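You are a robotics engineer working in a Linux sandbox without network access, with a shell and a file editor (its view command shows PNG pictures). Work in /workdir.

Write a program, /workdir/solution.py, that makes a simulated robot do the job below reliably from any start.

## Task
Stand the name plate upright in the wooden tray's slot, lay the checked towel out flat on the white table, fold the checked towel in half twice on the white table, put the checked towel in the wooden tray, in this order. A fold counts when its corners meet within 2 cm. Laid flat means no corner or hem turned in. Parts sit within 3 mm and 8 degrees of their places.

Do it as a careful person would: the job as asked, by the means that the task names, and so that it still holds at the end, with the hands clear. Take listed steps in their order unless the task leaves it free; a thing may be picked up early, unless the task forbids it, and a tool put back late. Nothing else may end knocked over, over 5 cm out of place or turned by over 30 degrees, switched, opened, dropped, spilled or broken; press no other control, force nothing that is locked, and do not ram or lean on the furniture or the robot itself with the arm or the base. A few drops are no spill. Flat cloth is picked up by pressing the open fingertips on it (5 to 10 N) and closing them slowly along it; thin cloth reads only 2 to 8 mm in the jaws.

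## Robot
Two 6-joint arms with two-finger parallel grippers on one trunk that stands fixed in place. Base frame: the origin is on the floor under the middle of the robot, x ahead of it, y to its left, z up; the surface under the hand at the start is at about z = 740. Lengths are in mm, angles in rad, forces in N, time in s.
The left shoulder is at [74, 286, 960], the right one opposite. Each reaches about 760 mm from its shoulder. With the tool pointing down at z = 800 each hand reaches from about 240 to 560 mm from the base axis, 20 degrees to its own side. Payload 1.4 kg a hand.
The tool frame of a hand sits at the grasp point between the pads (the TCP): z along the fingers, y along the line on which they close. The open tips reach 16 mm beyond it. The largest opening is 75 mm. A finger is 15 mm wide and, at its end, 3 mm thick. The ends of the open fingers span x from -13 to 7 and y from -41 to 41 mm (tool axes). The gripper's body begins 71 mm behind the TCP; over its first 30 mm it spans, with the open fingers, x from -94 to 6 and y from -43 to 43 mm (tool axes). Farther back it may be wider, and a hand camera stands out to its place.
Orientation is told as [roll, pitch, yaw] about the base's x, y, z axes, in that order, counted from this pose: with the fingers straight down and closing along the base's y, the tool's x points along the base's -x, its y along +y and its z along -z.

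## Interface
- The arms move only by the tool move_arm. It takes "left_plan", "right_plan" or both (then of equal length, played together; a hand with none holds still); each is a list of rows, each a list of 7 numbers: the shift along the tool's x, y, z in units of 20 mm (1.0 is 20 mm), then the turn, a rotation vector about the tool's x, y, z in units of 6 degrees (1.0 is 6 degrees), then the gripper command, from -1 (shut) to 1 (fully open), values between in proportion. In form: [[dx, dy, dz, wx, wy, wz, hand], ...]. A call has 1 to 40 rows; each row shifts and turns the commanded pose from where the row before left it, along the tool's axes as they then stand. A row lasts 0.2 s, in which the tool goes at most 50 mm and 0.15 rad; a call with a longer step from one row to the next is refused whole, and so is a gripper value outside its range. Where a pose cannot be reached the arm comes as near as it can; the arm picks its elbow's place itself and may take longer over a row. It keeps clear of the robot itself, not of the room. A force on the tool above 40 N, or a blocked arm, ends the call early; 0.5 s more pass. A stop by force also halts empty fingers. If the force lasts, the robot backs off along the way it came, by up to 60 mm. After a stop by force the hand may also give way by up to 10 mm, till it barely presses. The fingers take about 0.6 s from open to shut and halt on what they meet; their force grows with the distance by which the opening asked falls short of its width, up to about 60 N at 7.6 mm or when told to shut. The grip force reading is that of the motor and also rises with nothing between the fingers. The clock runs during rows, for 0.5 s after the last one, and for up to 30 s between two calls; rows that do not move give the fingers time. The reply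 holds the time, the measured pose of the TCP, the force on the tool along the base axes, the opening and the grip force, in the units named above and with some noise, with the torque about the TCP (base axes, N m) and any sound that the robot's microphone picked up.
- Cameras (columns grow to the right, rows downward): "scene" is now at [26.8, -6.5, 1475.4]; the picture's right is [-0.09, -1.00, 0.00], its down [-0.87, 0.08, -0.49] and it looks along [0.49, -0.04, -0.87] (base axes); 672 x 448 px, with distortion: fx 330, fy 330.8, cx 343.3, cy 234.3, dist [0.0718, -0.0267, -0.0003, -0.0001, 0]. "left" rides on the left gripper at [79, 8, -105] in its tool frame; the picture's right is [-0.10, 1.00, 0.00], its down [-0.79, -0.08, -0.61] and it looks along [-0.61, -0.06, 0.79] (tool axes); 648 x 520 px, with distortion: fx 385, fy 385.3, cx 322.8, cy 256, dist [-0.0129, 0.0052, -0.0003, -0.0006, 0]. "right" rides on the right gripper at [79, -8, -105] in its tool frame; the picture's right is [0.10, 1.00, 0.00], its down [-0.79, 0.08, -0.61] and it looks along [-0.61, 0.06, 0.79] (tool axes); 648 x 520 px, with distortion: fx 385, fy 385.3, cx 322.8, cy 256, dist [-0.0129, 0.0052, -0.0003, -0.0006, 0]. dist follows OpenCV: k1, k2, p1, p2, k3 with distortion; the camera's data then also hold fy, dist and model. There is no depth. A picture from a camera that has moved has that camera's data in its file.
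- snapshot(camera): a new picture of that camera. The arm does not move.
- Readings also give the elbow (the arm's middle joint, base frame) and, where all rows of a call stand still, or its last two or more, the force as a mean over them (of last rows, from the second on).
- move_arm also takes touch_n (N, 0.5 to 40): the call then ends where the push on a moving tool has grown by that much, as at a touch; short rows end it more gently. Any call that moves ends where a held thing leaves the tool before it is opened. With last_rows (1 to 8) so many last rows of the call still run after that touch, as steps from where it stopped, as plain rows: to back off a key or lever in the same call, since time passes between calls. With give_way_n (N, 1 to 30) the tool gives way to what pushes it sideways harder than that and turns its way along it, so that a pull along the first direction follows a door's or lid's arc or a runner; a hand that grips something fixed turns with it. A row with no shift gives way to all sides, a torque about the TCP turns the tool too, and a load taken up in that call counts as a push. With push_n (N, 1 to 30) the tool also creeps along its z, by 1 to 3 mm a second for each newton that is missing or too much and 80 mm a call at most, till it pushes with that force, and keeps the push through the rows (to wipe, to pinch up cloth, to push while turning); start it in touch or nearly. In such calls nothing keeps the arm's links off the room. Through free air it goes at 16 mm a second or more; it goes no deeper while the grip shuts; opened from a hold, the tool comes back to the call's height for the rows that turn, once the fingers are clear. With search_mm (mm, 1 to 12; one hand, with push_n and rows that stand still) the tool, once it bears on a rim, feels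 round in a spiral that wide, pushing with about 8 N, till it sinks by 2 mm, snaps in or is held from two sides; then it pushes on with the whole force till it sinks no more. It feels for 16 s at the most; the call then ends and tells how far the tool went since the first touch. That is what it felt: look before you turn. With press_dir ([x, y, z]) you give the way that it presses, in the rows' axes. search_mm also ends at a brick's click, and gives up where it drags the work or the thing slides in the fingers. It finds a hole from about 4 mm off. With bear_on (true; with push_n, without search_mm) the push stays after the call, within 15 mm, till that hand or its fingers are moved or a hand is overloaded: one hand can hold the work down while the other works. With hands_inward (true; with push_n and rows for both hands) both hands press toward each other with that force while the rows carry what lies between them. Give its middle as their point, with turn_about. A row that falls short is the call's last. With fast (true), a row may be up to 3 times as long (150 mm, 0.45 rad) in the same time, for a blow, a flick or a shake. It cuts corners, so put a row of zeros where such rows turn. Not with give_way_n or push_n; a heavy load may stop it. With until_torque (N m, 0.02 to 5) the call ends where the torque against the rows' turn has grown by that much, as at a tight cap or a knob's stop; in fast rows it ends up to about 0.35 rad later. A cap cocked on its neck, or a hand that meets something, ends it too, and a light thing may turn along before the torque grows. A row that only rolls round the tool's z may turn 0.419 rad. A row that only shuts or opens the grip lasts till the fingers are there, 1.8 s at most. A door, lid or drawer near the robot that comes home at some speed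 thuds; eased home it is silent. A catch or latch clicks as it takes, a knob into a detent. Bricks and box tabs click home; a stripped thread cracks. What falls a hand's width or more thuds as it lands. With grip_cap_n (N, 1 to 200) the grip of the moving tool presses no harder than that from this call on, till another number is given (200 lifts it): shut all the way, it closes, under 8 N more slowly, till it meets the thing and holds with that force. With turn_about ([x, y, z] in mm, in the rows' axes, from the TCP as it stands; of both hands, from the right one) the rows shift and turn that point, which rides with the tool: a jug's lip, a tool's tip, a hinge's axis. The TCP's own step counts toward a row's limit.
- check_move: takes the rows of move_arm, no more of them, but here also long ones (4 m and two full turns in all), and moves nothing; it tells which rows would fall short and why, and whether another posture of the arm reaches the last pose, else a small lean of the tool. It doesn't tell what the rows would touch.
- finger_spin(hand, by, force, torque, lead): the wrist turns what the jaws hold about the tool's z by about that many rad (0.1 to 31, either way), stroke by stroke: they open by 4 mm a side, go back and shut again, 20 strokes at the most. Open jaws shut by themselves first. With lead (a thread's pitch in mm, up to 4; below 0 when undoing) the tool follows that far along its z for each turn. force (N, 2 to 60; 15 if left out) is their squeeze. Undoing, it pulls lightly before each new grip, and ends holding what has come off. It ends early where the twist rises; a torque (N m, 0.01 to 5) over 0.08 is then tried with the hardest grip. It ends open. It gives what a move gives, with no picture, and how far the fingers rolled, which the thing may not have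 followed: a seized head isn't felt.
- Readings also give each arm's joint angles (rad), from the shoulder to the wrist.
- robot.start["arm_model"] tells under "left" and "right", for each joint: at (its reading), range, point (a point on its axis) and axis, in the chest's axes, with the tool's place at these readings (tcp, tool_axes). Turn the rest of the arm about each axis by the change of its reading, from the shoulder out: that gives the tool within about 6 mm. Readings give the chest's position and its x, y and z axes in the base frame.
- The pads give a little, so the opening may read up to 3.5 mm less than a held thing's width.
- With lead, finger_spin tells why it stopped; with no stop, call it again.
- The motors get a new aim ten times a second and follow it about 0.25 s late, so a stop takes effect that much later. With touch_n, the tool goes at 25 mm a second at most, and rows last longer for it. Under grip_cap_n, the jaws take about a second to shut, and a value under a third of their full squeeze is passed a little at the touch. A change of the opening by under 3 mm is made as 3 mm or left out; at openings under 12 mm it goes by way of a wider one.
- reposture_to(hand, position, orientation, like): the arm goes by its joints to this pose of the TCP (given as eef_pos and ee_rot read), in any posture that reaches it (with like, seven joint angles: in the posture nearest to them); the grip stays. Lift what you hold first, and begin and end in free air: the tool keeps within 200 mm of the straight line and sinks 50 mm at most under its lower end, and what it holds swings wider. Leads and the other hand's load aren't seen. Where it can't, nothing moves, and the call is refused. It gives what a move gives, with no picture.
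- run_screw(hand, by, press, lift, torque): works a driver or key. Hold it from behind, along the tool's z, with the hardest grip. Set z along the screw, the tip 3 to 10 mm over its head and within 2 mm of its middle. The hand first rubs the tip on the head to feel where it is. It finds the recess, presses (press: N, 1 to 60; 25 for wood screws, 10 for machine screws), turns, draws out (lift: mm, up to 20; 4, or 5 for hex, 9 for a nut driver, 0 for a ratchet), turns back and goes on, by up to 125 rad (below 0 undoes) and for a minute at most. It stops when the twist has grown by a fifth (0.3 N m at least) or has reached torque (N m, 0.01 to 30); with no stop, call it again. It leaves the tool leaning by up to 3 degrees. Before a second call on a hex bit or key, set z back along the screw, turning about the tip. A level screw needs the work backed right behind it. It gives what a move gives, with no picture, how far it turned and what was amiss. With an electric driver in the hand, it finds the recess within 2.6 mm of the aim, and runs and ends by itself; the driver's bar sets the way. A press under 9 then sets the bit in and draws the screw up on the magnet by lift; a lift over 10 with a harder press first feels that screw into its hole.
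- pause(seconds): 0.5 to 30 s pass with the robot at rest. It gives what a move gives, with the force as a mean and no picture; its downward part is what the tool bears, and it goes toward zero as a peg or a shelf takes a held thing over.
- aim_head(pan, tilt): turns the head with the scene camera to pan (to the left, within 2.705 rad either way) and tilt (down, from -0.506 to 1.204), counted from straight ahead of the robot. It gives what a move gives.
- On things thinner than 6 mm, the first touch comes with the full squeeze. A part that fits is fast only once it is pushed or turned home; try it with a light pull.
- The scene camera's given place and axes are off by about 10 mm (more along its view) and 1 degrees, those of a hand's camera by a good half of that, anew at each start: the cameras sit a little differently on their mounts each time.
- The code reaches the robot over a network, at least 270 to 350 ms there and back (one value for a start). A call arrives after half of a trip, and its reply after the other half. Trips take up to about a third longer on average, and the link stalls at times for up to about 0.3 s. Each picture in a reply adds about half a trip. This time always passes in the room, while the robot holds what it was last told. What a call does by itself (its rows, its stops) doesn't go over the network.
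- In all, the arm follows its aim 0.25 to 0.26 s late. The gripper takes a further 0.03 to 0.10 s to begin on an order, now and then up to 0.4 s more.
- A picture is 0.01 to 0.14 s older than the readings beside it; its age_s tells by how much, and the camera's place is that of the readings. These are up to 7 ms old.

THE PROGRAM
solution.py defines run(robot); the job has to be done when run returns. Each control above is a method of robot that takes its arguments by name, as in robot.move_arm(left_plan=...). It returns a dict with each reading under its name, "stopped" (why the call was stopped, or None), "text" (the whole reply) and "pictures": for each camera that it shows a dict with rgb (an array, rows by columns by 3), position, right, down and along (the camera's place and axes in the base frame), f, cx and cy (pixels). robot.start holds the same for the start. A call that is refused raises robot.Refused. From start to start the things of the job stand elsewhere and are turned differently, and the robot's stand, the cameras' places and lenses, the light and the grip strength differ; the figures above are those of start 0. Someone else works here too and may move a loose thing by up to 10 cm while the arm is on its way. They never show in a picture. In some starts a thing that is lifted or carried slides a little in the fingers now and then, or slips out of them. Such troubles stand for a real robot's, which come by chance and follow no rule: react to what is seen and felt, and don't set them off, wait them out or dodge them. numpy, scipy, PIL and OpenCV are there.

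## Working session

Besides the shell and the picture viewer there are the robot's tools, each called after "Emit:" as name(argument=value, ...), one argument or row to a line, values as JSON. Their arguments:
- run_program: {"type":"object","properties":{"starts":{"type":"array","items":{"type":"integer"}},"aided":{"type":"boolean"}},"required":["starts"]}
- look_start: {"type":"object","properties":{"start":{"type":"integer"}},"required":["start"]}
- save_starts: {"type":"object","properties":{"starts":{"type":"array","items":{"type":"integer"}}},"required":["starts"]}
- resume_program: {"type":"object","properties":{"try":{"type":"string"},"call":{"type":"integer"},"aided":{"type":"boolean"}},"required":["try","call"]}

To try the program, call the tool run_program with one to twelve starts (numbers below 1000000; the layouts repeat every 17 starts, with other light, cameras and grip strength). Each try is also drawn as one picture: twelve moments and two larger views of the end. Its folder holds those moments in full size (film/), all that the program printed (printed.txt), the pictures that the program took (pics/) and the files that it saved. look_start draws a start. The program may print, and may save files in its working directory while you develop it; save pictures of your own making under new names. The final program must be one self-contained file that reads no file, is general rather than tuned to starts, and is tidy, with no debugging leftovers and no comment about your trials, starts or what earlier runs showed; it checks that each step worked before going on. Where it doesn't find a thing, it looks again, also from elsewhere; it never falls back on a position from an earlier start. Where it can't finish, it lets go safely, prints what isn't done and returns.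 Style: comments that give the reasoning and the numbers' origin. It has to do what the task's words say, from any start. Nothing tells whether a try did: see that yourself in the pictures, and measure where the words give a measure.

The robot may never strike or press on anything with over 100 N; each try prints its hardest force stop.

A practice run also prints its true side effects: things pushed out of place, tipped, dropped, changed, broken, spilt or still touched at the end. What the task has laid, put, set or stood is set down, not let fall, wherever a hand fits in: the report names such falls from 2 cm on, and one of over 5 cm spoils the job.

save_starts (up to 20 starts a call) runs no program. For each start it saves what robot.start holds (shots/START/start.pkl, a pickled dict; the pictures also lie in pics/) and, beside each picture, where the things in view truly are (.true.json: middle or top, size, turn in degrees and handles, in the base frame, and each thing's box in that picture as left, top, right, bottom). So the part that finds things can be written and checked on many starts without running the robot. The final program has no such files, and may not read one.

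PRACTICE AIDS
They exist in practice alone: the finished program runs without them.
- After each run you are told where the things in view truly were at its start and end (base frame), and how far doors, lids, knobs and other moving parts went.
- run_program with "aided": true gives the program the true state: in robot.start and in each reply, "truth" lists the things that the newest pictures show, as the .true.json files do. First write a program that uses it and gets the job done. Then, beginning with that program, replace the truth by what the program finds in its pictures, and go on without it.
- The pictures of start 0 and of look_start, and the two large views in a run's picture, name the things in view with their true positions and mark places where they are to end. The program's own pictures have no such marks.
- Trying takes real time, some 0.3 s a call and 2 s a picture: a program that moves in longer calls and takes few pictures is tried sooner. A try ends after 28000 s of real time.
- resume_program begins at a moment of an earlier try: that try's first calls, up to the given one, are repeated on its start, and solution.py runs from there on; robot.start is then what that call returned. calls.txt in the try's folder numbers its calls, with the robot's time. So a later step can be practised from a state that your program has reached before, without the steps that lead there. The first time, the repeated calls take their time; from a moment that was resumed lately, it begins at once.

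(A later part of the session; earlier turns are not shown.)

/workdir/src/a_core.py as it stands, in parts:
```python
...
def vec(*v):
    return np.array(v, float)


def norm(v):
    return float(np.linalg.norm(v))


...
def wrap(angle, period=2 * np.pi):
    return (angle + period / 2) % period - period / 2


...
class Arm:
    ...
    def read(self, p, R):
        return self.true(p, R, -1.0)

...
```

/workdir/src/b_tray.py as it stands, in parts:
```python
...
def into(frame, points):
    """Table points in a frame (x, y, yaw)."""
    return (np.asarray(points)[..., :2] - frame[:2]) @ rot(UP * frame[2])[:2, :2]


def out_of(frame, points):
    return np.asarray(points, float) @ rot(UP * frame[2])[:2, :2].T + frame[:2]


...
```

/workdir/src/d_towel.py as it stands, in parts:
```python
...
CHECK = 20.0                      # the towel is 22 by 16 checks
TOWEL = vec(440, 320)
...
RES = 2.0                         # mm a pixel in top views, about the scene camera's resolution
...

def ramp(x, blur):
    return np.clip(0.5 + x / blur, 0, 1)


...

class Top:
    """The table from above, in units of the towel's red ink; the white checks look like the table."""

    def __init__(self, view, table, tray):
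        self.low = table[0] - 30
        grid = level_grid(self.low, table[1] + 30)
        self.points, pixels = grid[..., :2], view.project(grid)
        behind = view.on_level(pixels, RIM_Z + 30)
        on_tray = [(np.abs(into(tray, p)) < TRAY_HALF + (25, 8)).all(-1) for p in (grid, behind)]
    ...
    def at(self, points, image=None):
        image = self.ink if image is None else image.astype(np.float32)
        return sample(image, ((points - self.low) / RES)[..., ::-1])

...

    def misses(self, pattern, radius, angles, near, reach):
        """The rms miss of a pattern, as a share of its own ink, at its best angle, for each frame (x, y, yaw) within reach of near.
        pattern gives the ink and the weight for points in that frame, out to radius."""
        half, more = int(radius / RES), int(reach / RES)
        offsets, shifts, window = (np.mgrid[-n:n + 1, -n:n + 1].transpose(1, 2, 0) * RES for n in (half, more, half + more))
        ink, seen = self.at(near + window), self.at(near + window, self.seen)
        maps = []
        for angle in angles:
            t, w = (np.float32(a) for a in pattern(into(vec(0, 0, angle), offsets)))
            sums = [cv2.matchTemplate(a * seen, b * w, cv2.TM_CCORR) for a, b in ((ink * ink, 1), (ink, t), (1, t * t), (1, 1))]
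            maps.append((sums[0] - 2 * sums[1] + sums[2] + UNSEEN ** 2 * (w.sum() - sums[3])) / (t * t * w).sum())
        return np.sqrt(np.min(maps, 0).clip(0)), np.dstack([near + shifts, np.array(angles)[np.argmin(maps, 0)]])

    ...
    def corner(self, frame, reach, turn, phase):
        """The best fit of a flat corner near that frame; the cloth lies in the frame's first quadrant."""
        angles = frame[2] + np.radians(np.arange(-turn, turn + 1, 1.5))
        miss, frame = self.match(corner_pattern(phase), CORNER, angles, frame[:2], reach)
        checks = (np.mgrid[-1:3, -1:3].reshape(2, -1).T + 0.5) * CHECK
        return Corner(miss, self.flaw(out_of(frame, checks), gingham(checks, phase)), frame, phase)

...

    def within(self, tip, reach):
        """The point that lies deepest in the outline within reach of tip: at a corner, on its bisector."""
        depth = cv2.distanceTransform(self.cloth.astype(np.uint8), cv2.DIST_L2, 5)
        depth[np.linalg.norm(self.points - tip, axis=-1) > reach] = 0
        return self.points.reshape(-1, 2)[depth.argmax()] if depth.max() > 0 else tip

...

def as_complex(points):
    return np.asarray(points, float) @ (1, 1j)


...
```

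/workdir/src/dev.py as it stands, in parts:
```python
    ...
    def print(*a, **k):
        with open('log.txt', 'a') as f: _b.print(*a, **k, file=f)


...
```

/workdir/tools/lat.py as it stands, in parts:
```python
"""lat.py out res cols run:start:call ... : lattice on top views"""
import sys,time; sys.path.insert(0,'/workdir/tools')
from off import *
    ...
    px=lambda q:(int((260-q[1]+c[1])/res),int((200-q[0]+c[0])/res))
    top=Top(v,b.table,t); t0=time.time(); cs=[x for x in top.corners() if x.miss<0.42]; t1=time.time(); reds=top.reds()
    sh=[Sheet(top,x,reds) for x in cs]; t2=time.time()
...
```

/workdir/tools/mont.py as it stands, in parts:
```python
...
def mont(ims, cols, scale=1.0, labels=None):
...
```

View /workdir/tmp/a.png

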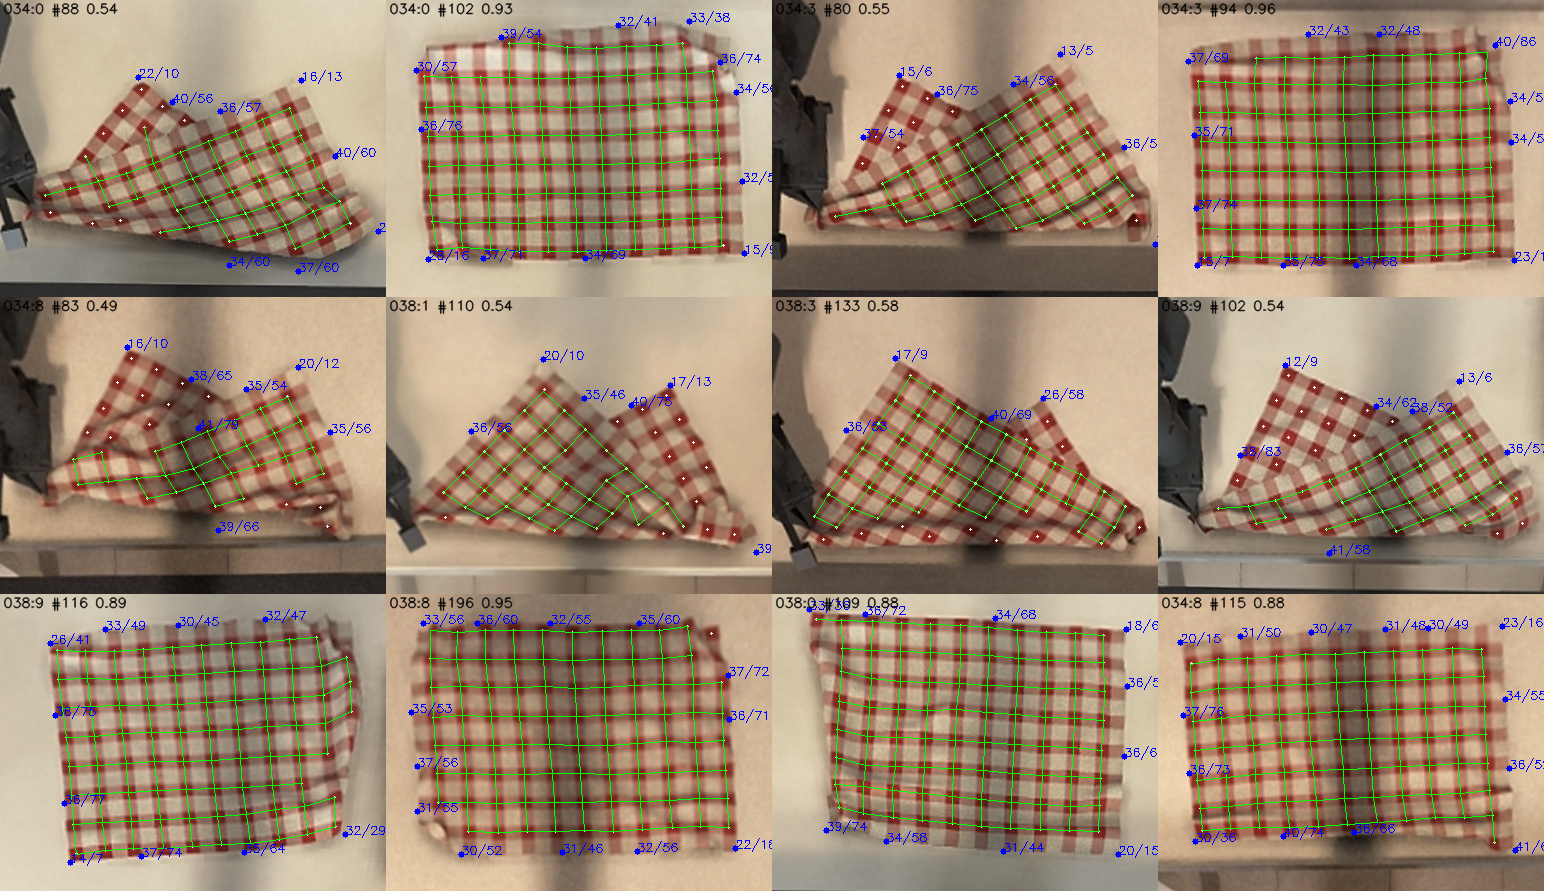

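```bash
cd /workdir; cp src/d_towel.py tmp/d_towel_old.py; python - <<'E'
s=open('src/d_towel.py').read()
a=s.index('def ramp(x, blur):'); b=s.index('class Top:')
s=s[:a]+s[b:]
a=s.index('    def misses(self'); b=s.index('    def within(self')
s=s[:a]+'''    def offset(self, other, point, radius=70, reach=16):
        """Where the cloth that lies round point here lies in the other view, as a shift; None if it isn't there."""
        half, more = int(radius / RES), int(reach / RES)
        patch, window = (point + np.mgrid[-n:n + 1, -n:n + 1].transpose(1, 2, 0) * RES for n in (half, half + more))
        ours, weight = self.at(patch), self.at(patch, self.seen) * (np.linalg.norm(patch - point, axis=-1) < radius)
        theirs, seen = other.at(window), other.at(window, other.seen)
        sums = [cv2.matchTemplate(np.float32(a * seen), np.float32(b * weight), cv2.TM_CCORR)
                for a, b in ((theirs, ours), (theirs ** 2, 1), (1, ours ** 2))]
        likeness = sums[0] / np.sqrt(np.maximum(sums[1] * sums[2], 1.0))
        best = np.array(np.unravel_index(likeness.argmax(), likeness.shape))
        print("   offset", (best - more) * RES, "%.2f" % likeness.max())
        return (best - more) * RES if likeness.max() > 0.8 else None

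'''+s[b:]
a=s.index('def as_complex(points)')
s=s[:a].rstrip()+'''

    def sheets(self):
        """The open parts of the towel, the largest first. Each starts from three red checks at a right angle."""
        reds = self.reds()
        z = as_complex(reds)
        seeds, found, used = [], [], set()
        for i, j in zip(*np.nonzero(np.abs(np.abs(z - z[:, None]) - 2 * CHECK) < 5)):
            step = z[j] - z[i]
            seeds.append((abs(abs(step) - 2 * CHECK) + np.abs(z - z[i] - 1j * step).min(), i, np.angle(step)))
        for miss, i, angle in sorted(seeds):
            if miss < 8 and i not in used:
                found.append(Sheet(self, reds, i, angle))
                used.update(found[-1].members)
        return sorted(found, key=lambda sheet: -len(sheet.members))


def as_complex(points):
    return np.asarray(points, float) @ (1, 1j)


def cells(low, high):
    return np.mgrid[low[0]:high[0], low[1]:high[1]].transpose(1, 2, 0)


Corner = namedtuple("Corner", "flaw frame")       # frame: (x, y, yaw), with the cloth in its first quadrant
CORNERS = [vec(x * TOWEL[0], y * TOWEL[1], k * np.pi / 2) for k, (x, y) in enumerate(((0, 0), (1, 0), (1, 1), (0, 1)))]
CLEAN = 0.36        # a corner that lies flat has a flaw of 0.05 to 0.3, one with a check missing over 0.55


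class Sheet:
    """An open part of the towel, followed from red check to red check. Places on the cloth are
    counted in mm from corner 0, with x along a long hem."""

    def __init__(self, top, reds, seed, angle):
        self.top, self.turn = top, np.exp(1j * angle)
        self.members, self.on_cloth, self.on_table = [seed], np.zeros((1, 2)), reds[[seed]]
        steps = 2 * CHECK * np.array([(1, 0), (0, 1), (-1, 0), (0, -1)])
        while True:
            nexts = np.unique((self.on_cloth[:, None] + steps).reshape(-1, 2), axis=0)
            nexts = nexts[~np.isin(as_complex(nexts), as_complex(self.on_cloth))]
            gaps = np.linalg.norm(self.place(nexts)[:, None] - reds, axis=-1)
            gaps[:, self.members] = np.inf
            fits = gaps.min(1) < np.clip(gaps.min() + 2, 5, 13)       # the surest ones first
            if not fits.any():
                break
            self.members += list(gaps.argmin(1)[fits])
            self.on_cloth, self.on_table = np.vstack([self.on_cloth, nexts[fits]]), reds[self.members]
        self.find_hems()
        self.corners = [Corner(self.flaw(out_of(corner, (cells((-1, -1), (3, 3)) + 0.5) * CHECK)),
                               self.frames(corner[:2]) + (0, 0, corner[2])) for corner in CORNERS]

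    def frames(self, points):
        """Where these places of the cloth lie and how it is turned there: a rigid fit to the checks near each."""
        m, z, q = as_complex(self.on_cloth), as_complex(self.on_table), as_complex(points)[..., None]
        squares = np.abs(q - m) ** 2
        wide, close = (np.exp((squares.min(-1, keepdims=True) - squares) / (2 * s * s)) for s in (70, 25))
        wide, close = wide / wide.sum(-1, keepdims=True), close / close.sum(-1, keepdims=True)
        turn = (wide * (z - (wide @ z)[..., None]) * np.conj(m - (wide @ m)[..., None])).sum(-1) + 20 * self.turn
        place = close @ z + turn / np.abs(turn) * (q[..., 0] - close @ m)
        return np.stack([place.real, place.imag, np.angle(turn)], -1)

    def place(self, points):
        return self.frames(points)[..., :2]

    def pattern(self, points):
        """Two sets of stripes add up to 0 (white), 1 (pink) or 2 (red)."""
        return (np.abs(wrap(points - self.on_cloth[0], 2 * CHECK)) < CHECK / 2).sum(-1)

    def find_hems(self):
        """Lays the towel's rectangle so that it takes in the checks that fit and leaves out bare table."""
        nodes, size = np.int32(self.on_cloth / CHECK), np.int32(TOWEL / CHECK)
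        grid = cells(nodes.min(0) - size[0], nodes.max(0) + size[0] + 1) * CHECK
        near = np.abs(grid[:, :, None] - self.on_cloth).max(-1).min(-1) <= 2 * CHECK
        ink, votes = self.top.at(self.place(grid[near])), np.zeros(near.shape, np.float32)
        votes[near] = ((np.minimum(ink, 0.7) ** 2 - np.minimum(np.abs(ink - self.pattern(grid[near])), 0.7) ** 2) *
                       self.top.at(self.place(grid[near]), self.top.seen))
        sums = [cv2.matchTemplate(votes, np.ones(shape, np.float32), cv2.TM_CCORR) for shape in (size, size[::-1])]
        across = sums[1].max() > sums[0].max()
        first = grid[np.unravel_index(sums[int(across)].argmax(), sums[int(across)].shape)] - CHECK / 2
        frame = vec(first[0] + across * TOWEL[1], first[1], across * np.pi / 2)
        self.on_cloth, self.turn = into(frame, self.on_cloth).round(), self.turn * np.exp(1j * frame[2])

    def errors(self, points):
        """How far the ink at these places is from the expected one; a check that is missing is off by 1 or 2."""
        seen, inside = self.top.at(self.place(points), self.top.seen) > 0.5, ((points > 0) & (points < TOWEL)).all(-1)
        return np.where(seen, np.abs(self.top.at(self.place(points)) - self.pattern(points) * inside), 0.6)

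    def flaw(self, points):
        return float(np.sqrt(np.mean(np.sort(self.errors(points).ravel())[-3:] ** 2)))
'''
open('src/d_towel.py','w').write(s)
s=open('tools/lat.py').read()
a=s.index("    top=Top(")
s=s[:a]+'''    top=Top(v,b.table,t); t0=time.time(); sh=top.sheets(); t1=time.time()
    if '-v' in os.environ.get('V',''): print(a,'%.1f'%(t1-t0),[(len(s.members),[round(x.flaw,2) for x in s.corners]) for s in sh])
    for n,s in enumerate(sh):
        if n==0:
            g=(cells((-1,-1),(23,17))+0.5)*CHECK; e=s.errors(g)
            if len(s.members)>60:
                for q in s.place(g[e>0.55]): cv2.circle(im,px(q),2,(0,255,255),-1)
            ring=np.vstack([out_of(CORNERS[k],[(u,0) for u in range(0,int(TOWEL[k%2]),20)]) for k in range(4)])
            cv2.polylines(im,[np.array([px(q) for q in s.place(ring)])],True,(0,160,0),1,cv2.LINE_AA)
        for x in s.corners:
            if x.flaw<0.5 or (n==0 and len(s.members)>60): cv2.circle(im,px(x.frame),3,(255,0,0),-1); cv2.putText(im,'%d'%(x.flaw*100),px(x.frame),0,0.45,(255,0,0),1)
    cv2.putText(im,'%s:%d #%d %s n%s'%(run,i,k,tw['lies_open'],[len(s.members) for s in sh[:2]]),(3,13),0,0.45,(0,0,0),1,cv2.LINE_AA); ims.append(im)
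cv2.imwrite(out,mont(ims,cols))
'''
open('tools/lat.py','w').write(s.replace('import sys,time','import sys,time,os'))
E
V=-v python tools/lat.py tmp/a.png 1.35 4 034:0:88 034:0:102 034:3:94 034:8:83 038:1:110 038:9:116 038:8:196 034:8:-1 039:0:49 039:2:58 039:16:59 039:3:59 | cut -c1-200
```

```text
034:0:88 0.0 [(40, [1.43, 0.6, 0.6, 0.13]), (10, [1.73, 0.6, 1.41, 0.11])]
034:0:102 0.0 [(84, [0.11, 0.1, 1.1, 1.4])]
034:3:94 0.0 [(85, [1.04, 1.06, 0.07, 0.11])]
034:8:83 0.0 [(31, [1.4, 0.6, 0.6, 0.12]), (16, [1.38, 0.6, 1.37, 0.1])]
038:1:110 0.0 [(40, [0.6, 1.03, 1.73, 1.41]), (13, [0.12, 1.39, 0.6, 0.71])]
038:9:116 0.0 [(82, [1.41, 0.63, 0.08, 1.68])]
038:8:196 0.0 [(84, [1.34, 0.88, 1.4, 0.15])]
034:8:-1 0.0 [(78, [1.41, 1.73, 0.09, 0.51])]
039:0:49 0.0 [(8, [1.7, 0.76, 1.73, 0.15])]
039:2:58 0.0 [(17, [0.4, 1.41, 1.41, 1.51])]
039:16:59 0.0 [(17, [0.89, 1.2, 1.25, 1.41]), (17, [1.35, 1.41, 1.69, 0.91])]
039:3:59 0.0 [(21, [1.73, 0.6, 0.6, 0.81]), (7, [0.6, 1.93, 1.73, 0.6])]
```

View /workdir/tmp/a.png

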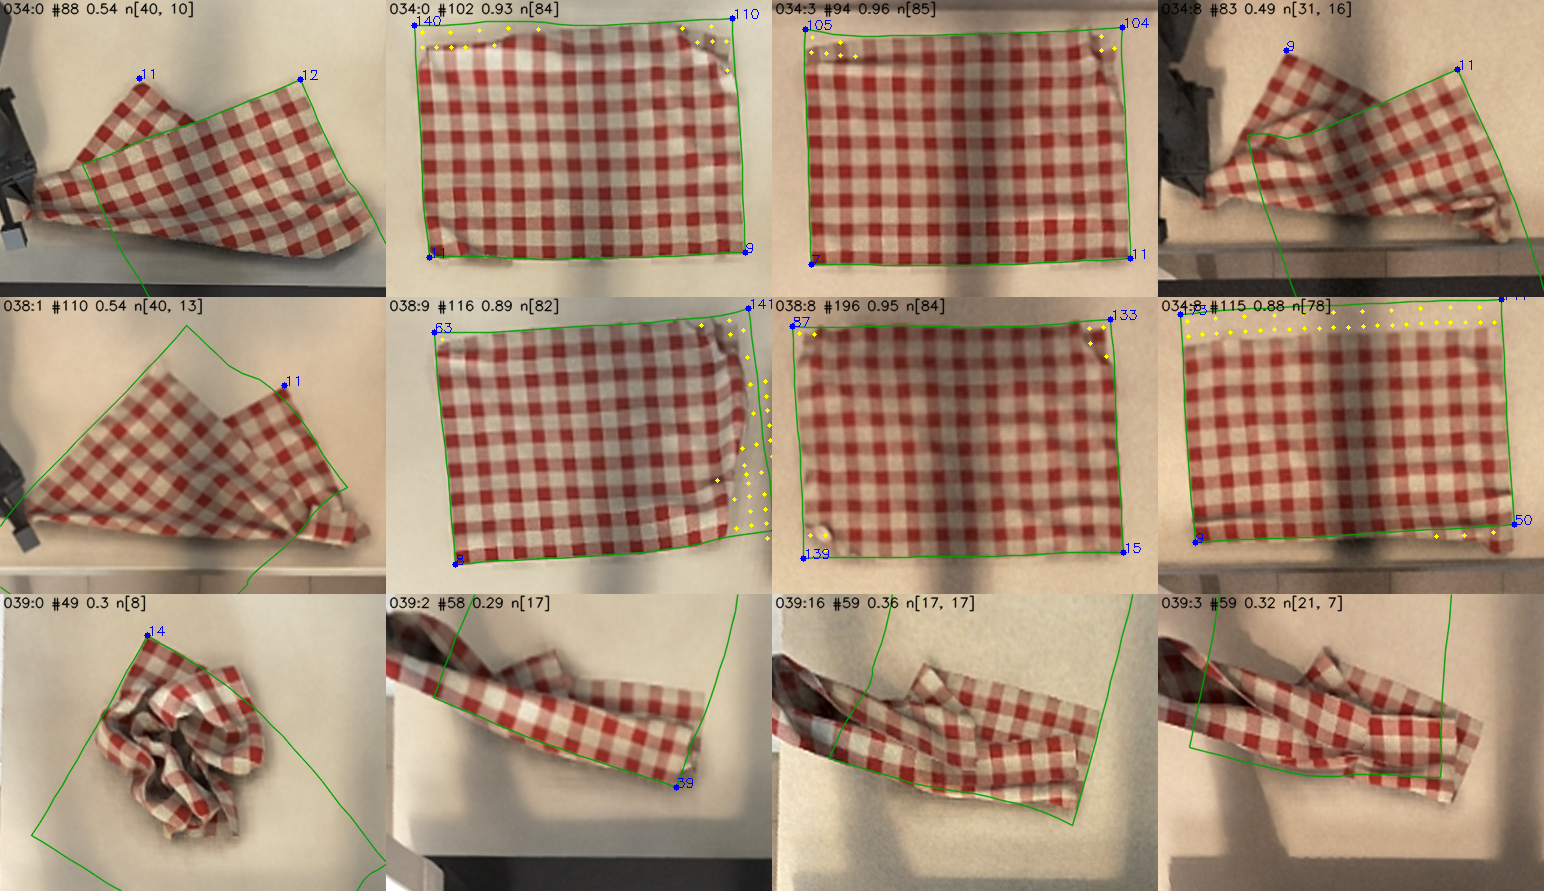

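```bash
cd /workdir; python - <<'E'
s=open('src/d_towel.py').read()
a=s.index("        steps = 2 * CHECK * np.array([(1, 0), (0, 1), (-1, 0), (0, -1)])"); b=s.index("        self.find_hems()")
s=s[:a]+'''        steps = 2 * CHECK * np.array([(1, 0), (0, 1), (-1, 0), (0, -1)])
        while True:
            nexts, joined = np.unique((self.on_cloth[:, None] + steps).reshape(-1, 2), axis=0, return_counts=True)
            misses = as_complex(reds) - as_complex(self.place(nexts))[:, None]
            back = as_complex(self.on_table)[np.linalg.norm(nexts[:, None] - self.on_cloth, axis=-1).argmin(1)]
            misses /= np.exp(1j * np.angle(back - as_complex(self.place(nexts)) + 1e-9))[:, None]
            # A ridge brings the next check nearer, but hardly takes it aside.
            gaps = np.hypot(misses.real / np.where(misses.real > 0, 2.5, 1), misses.imag) / np.minimum(joined, 1.5)[:, None]
            gaps[:, self.members] = gaps[np.isin(as_complex(nexts), as_complex(self.on_cloth))] = np.inf
            fits = gaps.min(1) < min(gaps.min() + 1.5, 5.5)       # the surest ones first
            if not fits.any():
                break
            self.members += list(gaps.argmin(1)[fits])
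            self.on_cloth, self.on_table = np.vstack([self.on_cloth, nexts[fits]]), reds[self.members]
'''+s[b:]
s=s.replace('''        sums = [cv2.matchTemplate(votes, np.ones''','''        votes[votes < 0] *= 0.3                  # where the towel is folded back, its rectangle does hold bare table
        sums = [cv2.matchTemplate(votes, np.ones''')
s=s.replace('''+ np.abs(z - z[i] - 1j * step).min(), i, np.angle(step)))
        for miss, i, angle in sorted(seeds):
            if miss < 8 and i not in used:''','''+ min(np.abs(z - z[i] - 1j * step).min(), 8), i, np.angle(step)))
        for _, i, angle in sorted(seeds):
            if i not in used:''').replace("Each starts from three red checks at a right angle.","Each starts from two red checks, if possible with a third at a right angle.")
open('src/d_towel.py','w').write(s)
E
V=-v python tools/lat.py tmp/a.png 1.35 4 034:0:88 034:0:102 034:3:94 034:8:83 038:1:110 038:9:116 038:8:196 034:8:-1 039:0:49 039:2:58 039:16:59 039:3:59 | cut -c1-200
```

```text
034:0:88 0.1 [(39, [0.6, 1.73, 0.13, 1.32]), (37, [1.73, 2.0, 0.6, 0.19]), (30, [0.6, 1.41, 0.13, 1.37]), (8, [0.11, 0.6, 0.6, 1.94]), (2, [1.41, 1.73, 2.0, 1.67]), (2, [1.9, 1.73, 1.94, 1.67]), (2, [
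034:0:102 0.0 [(84, [0.11, 0.1, 1.1, 1.4])]
034:3:94 0.0 [(85, [1.04, 1.06, 0.07, 0.11])]
034:8:83 0.0 [(24, [1.73, 2.0, 0.6, 1.2]), (24, [0.76, 1.2, 1.73, 2.0]), (22, [2.0, 1.67, 1.2, 1.73]), (10, [1.39, 0.6, 1.7, 0.1]), (6, [2.0, 1.73, 1.09, 1.73]), (2, [0.6, 2.0, 1.46, 0.6])]
038:1:110 0.0 [(32, [1.73, 0.75, 0.6, 1.88]), (23, [0.81, 0.6, 1.89, 1.73]), (10, [0.12, 1.73, 0.6, 1.31]), (3, [1.36, 1.73, 1.61, 1.17]), (2, [0.73, 1.73, 1.41, 1.6]), (2, [0.6, 1.41, 1.24, 1.91]), (
038:9:116 0.0 [(77, [1.38, 0.63, 0.08, 1.69]), (3, [0.98, 1.21, 1.73, 1.99]), (2, [0.67, 1.73, 1.41, 1.42])]
038:8:196 0.0 [(84, [1.34, 0.88, 1.4, 0.15]), (2, [1.41, 1.73, 2.0, 1.55])]
034:8:-1 0.0 [(78, [0.18, 0.13, 1.72, 0.55])]
039:0:49 0.0 [(7, [0.15, 1.73, 0.6, 1.73]), (4, [0.76, 1.66, 1.73, 0.6]), (2, [0.76, 1.2, 2.0, 0.6]), (2, [1.41, 1.36, 2.0, 1.73]), (2, [1.73, 0.6, 1.41, 1.22]), (2, [1.72, 0.6, 0.6, 1.71]), (2, [1.71
039:2:58 0.0 [(10, [1.42, 1.73, 1.41, 1.21]), (4, [1.27, 0.6, 0.6, 0.54]), (2, [1.22, 1.73, 2.0, 1.73]), (2, [1.73, 1.97, 1.65, 1.41]), (2, [0.6, 1.33, 1.98, 0.6])]
039:16:59 0.0 [(10, [1.35, 1.41, 1.99, 1.72]), (9, [1.41, 1.35, 1.73, 1.73]), (6, [1.62, 0.6, 0.6, 0.77]), (2, [1.73, 1.28, 0.6, 0.6]), (2, [1.73, 0.6, 0.6, 1.47]), (2, [1.73, 2.0, 1.31, 0.6]), (2, [2
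039:3:59 0.0 [(15, [0.6, 1.56, 1.46, 1.73]), (13, [1.41, 1.71, 1.97, 1.73]), (5, [0.6, 1.48, 1.64, 1.71]), (4, [1.93, 0.6, 0.6, 1.52]), (3, [1.73, 1.09, 1.73, 0.6]), (2, [0.6, 1.41, 0.89, 0.6]), (2, [
```

View /workdir/tmp/a.png

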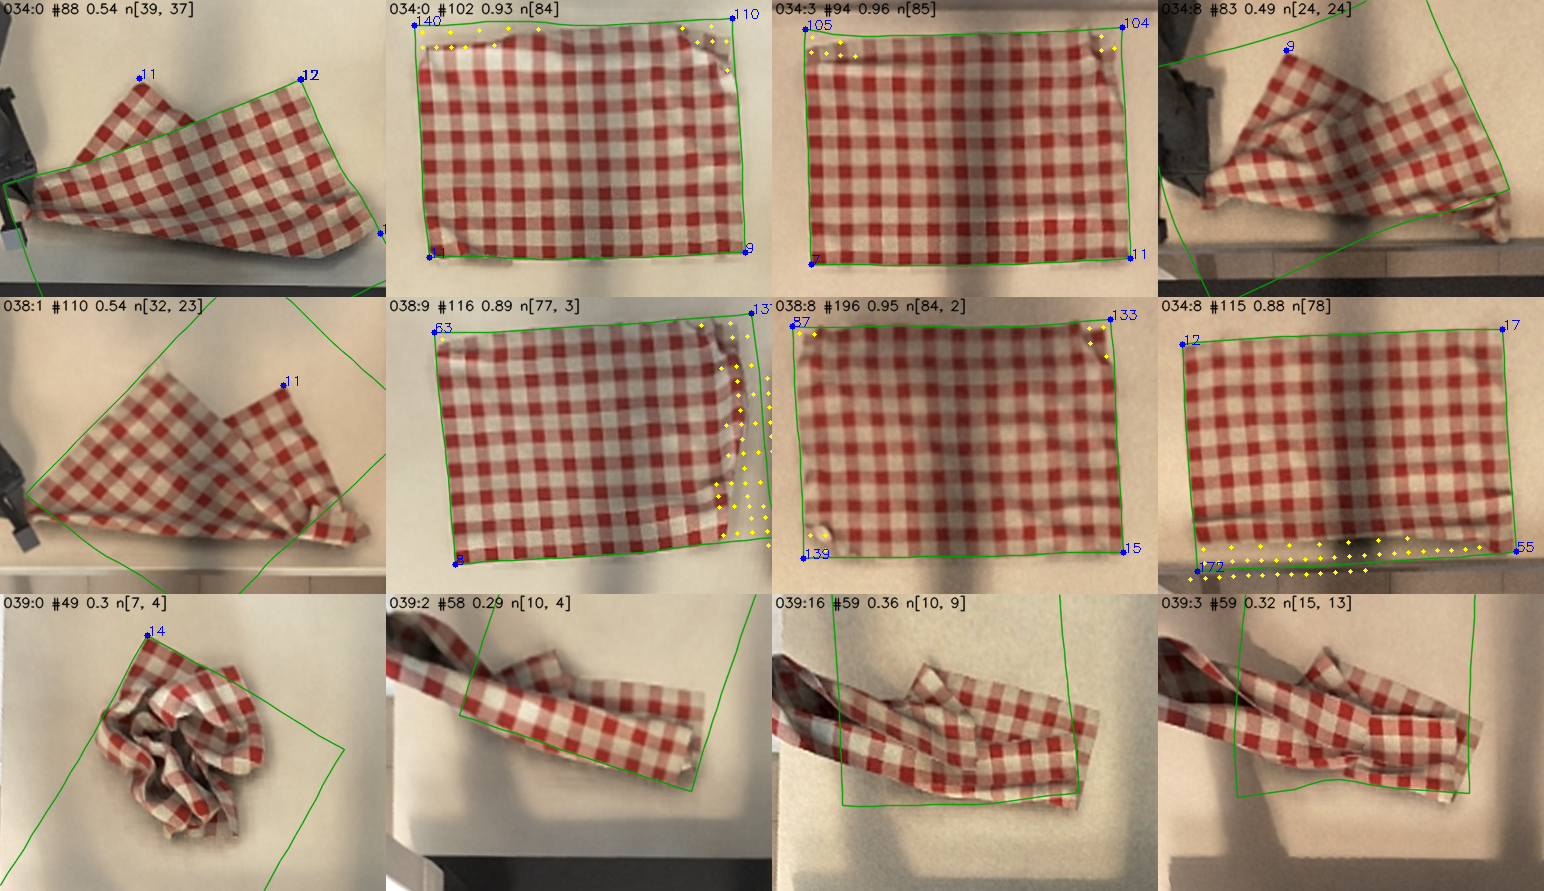

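```bash
cd /workdir; python - <<'E'
s=open('src/d_towel.py').read()
a=s.index("        near = np.abs(grid[:, :, None]"); b=s.index("        sums = [cv2.matchTemplate(votes")
s=s[:a]+'''        away = np.abs(grid[:, :, None] - self.on_cloth).max(-1).min(-1) / CHECK
        near, votes = away <= 2, np.float32(4 * (away == 0))
        places, ink = self.place(grid[near]), self.pattern(grid[near])
        fits = np.clip(2.5 - 6 * np.abs(self.top.at(places) - ink), -1, np.minimum(ink, 1) * (away[near] <= 1))
        votes[near] += fits * self.top.at(places, self.top.seen) / np.maximum(away[near], 1) ** 2
'''+s[b:]
s=s.replace('''            if i not in used:
                found.append(Sheet(self, reds, i, angle))
                used.update(found[-1].members)
        return sorted(found, key=lambda sheet: -len(sheet.members))''','''            if i not in used:
                found.append(Sheet(self, reds, i, angle))
                used.update(found[-1].members)
        found.sort(key=lambda sheet: -len(sheet.members))
        return [sheet for k, sheet in enumerate(found)
                if all(np.isin(sheet.members, larger.members).mean() < 0.5 for larger in found[:k])]''')
open('src/d_towel.py','w').write(s)
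E
V=-v python tools/lat.py tmp/a.png 1.35 4 034:0:88 038:3:133 038:9:102 034:8:83 038:1:110 038:9:116 034:3:80 034:8:-1 039:6:59 039:2:58 039:16:59 039:8:58 | cut -c1-150
```

```text
034:0:88 0.1 [(39, [0.6, 1.73, 0.13, 1.32]), (8, [1.73, 0.6, 1.41, 0.11])]
038:3:133 0.0 [(44, [1.64, 0.1, 1.09, 0.6]), (2, [0.6, 1.69, 1.76, 1.73])]
038:9:102 0.0 [(29, [0.6, 1.38, 1.73, 1.29]), (15, [1.68, 0.07, 1.4, 0.6]), (5, [1.23, 1.41, 1.73, 1.3]), (2, [0.6, 1.57, 1.49, 0.6])]
034:8:83 0.0 [(24, [1.73, 1.41, 1.72, 1.15]), (10, [0.1, 0.6, 0.6, 1.4]), (6, [1.73, 0.89, 0.6, 0.6])]
038:1:110 0.0 [(32, [0.13, 0.6, 0.6, 1.6]), (10, [0.12, 1.73, 0.6, 1.31]), (3, [1.73, 1.39, 1.7, 0.6])]
038:9:116 0.0 [(77, [1.38, 0.63, 0.08, 1.69]), (3, [0.6, 1.41, 1.41, 0.6]), (2, [1.86, 1.41, 1.73, 1.09])]
034:3:80 0.0 [(34, [1.41, 1.41, 1.65, 0.6]), (8, [1.73, 0.6, 1.66, 0.07]), (3, [0.6, 0.6, 0.72, 1.41])]
034:8:-1 0.0 [(78, [0.18, 0.13, 1.72, 0.55])]
039:6:59 0.0 [(12, [1.37, 0.15, 1.72, 1.94]), (11, [0.6, 1.49, 1.43, 1.73]), (3, [1.73, 1.41, 1.2, 1.25]), (3, [1.73, 1.39, 1.73, 0.93]), (3, [1.41, 1
039:2:58 0.0 [(10, [0.38, 1.41, 1.73, 1.61]), (4, [1.41, 1.73, 1.35, 1.41]), (2, [1.42, 0.6, 0.6, 1.84]), (2, [0.6, 0.76, 1.11, 0.6])]
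039:16:59 0.0 [(10, [0.43, 1.41, 1.73, 2.0]), (6, [1.65, 1.73, 0.77, 1.73]), (2, [0.6, 0.6, 1.76, 1.73]), (2, [0.6, 1.73, 0.98, 0.6]), (2, [1.14, 0.6,
039:8:58 0.0 [(20, [1.71, 1.92, 0.67, 1.41]), (6, [0.6, 1.31, 0.6, 0.6]), (4, [0.6, 0.89, 1.73, 0.67]), (3, [1.6, 1.73, 1.41, 1.73]), (3, [0.6, 1.22, 
```

```bash
cd /workdir; python - <<'E'
s=open('src/d_towel.py').read()
a=s.index("    def find_hems(self):")
s=s[:a]+'''    def find_hems(self):
        """Lays the towel's rectangle at the place that looks most like a corner and takes in most checks."""
        options = []
        for turn in np.arange(4) * np.pi / 2:
            tips = (self.on_cloth[:, None] - out_of(vec(0, 0, turn), (cells((0, 0), (2, 2)) + 0.5) * CHECK).reshape(-1, 2))
            tips = tips.reshape(-1, 2)
            flaws = worst(self.errors(tips[:, None] + out_of(vec(0, 0, turn), ROUND_CORNER), ROUND_CORNER.min(1) > 0))
            for k in np.argsort(flaws)[:4]:
                for frame in (np.r_[tips[k], turn], np.r_[out_of(np.r_[tips[k], turn], (TOWEL[1], 0)), turn + np.pi / 2]):
                    options.append((on_towel(into(frame, self.on_cloth)).sum() - 15 * flaws[k], frame))
        frame = max(options, key=lambda option: option[0])[1]
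        self.on_cloth, self.turn = into(frame, self.on_cloth).round(), self.turn * np.exp(1j * frame[2])

    def errors(self, points, inside):
        """How far the ink at these places is from the expected one; a check that is missing is off by 1 or 2."""
        places = self.place(points)
        return np.where(self.top.at(places, self.top.seen) > 0.5,
                        np.abs(self.top.at(places) - self.pattern(points) * inside), 0.6)
'''
s=s.replace('''        self.corners = [Corner(self.flaw(out_of(corner, (cells((-1, -1), (3, 3)) + 0.5) * CHECK)),
''','''        self.corners = [Corner(worst(self.errors(out_of(corner, ROUND_CORNER), ROUND_CORNER.min(1) > 0)),
''')
s=s.replace('''CLEAN = 0.36''','''ROUND_CORNER = (cells((-1, -1), (3, 3)).reshape(-1, 2) + 0.5) * CHECK      # 3 by 3 checks and the table next to them
CLEAN = 0.36''')
s=s.replace('''Corner = namedtuple("Corner", "flaw frame")''','''def on_towel(points):
    return ((points > 0) & (points < TOWEL)).all(-1)


def worst(errors):
    return np.sqrt(np.mean(np.sort(errors)[..., -3:] ** 2, -1))


Corner = namedtuple("Corner", "flaw frame")''')
open('src/d_towel.py','w').write(s)
s=open('tools/lat.py').read()
open('tools/lat.py','w').write(s.replace('s.errors(g)','s.errors(g,on_towel(g))').replace('round(x.flaw,2)','round(float(x.flaw),2)'))
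E
V=-v python tools/lat.py tmp/a.png 1.35 4 034:0:88 038:3:133 038:9:102 034:8:83 038:1:110 038:9:116 034:3:80 034:8:-1 039:6:59 039:2:58 039:16:59 039:8:58 | cut -c1-150
```

```text
034:0:88 0.1 [(39, [1.73, 2.0, 0.6, 0.19]), (8, [0.11, 0.6, 0.6, 1.94])]
038:3:133 0.1 [(44, [1.09, 0.6, 1.64, 0.1]), (2, [1.02, 2.0, 1.34, 1.39])]
038:9:102 0.1 [(29, [0.07, 1.35, 0.6, 1.33]), (15, [0.07, 0.6, 0.6, 1.71]), (5, [0.31, 1.41, 1.73, 0.6]), (2, [0.84, 0.85, 1.73, 2.0])]
034:8:83 0.1 [(24, [0.12, 1.57, 0.6, 0.6]), (10, [0.1, 0.6, 0.6, 1.4]), (6, [0.72, 1.73, 1.41, 1.73])]
038:1:110 0.1 [(32, [0.13, 0.6, 0.6, 1.6]), (10, [0.12, 1.73, 0.6, 1.31]), (3, [0.58, 1.45, 0.6, 0.6])]
038:9:116 0.1 [(77, [0.08, 1.69, 1.38, 0.63]), (3, [0.78, 1.21, 2.0, 1.73]), (2, [0.67, 1.73, 1.41, 1.42])]
034:3:80 0.1 [(34, [0.07, 1.33, 0.6, 1.63]), (8, [0.07, 0.6, 0.6, 1.22]), (3, [0.58, 0.6, 1.73, 2.0])]
034:8:-1 0.1 [(78, [1.72, 0.55, 0.18, 0.13])]
039:6:59 0.0 [(12, [0.15, 1.67, 2.0, 1.73]), (11, [0.72, 0.72, 0.6, 1.73]), (3, [0.92, 0.6, 1.73, 2.0]), (3, [0.59, 1.41, 0.6, 2.0]), (3, [0.81, 0.6, 
039:2:58 0.0 [(10, [0.38, 1.41, 1.73, 1.61]), (4, [0.54, 1.09, 1.25, 0.6]), (2, [1.04, 1.41, 1.73, 2.0]), (2, [0.8, 0.6, 0.6, 1.73])]
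039:16:59 0.0 [(10, [0.43, 1.41, 1.73, 2.0]), (6, [0.59, 0.6, 0.6, 1.41]), (2, [0.95, 1.41, 1.73, 2.0]), (2, [0.98, 0.6, 0.6, 1.73]), (2, [0.77, 2.0, 
039:8:58 0.0 [(20, [0.12, 1.72, 0.6, 0.6]), (6, [0.62, 0.6, 0.6, 2.0]), (4, [0.47, 0.6, 0.6, 0.6]), (3, [0.87, 1.73, 2.0, 1.73]), (3, [0.84, 1.73, 1.9
```

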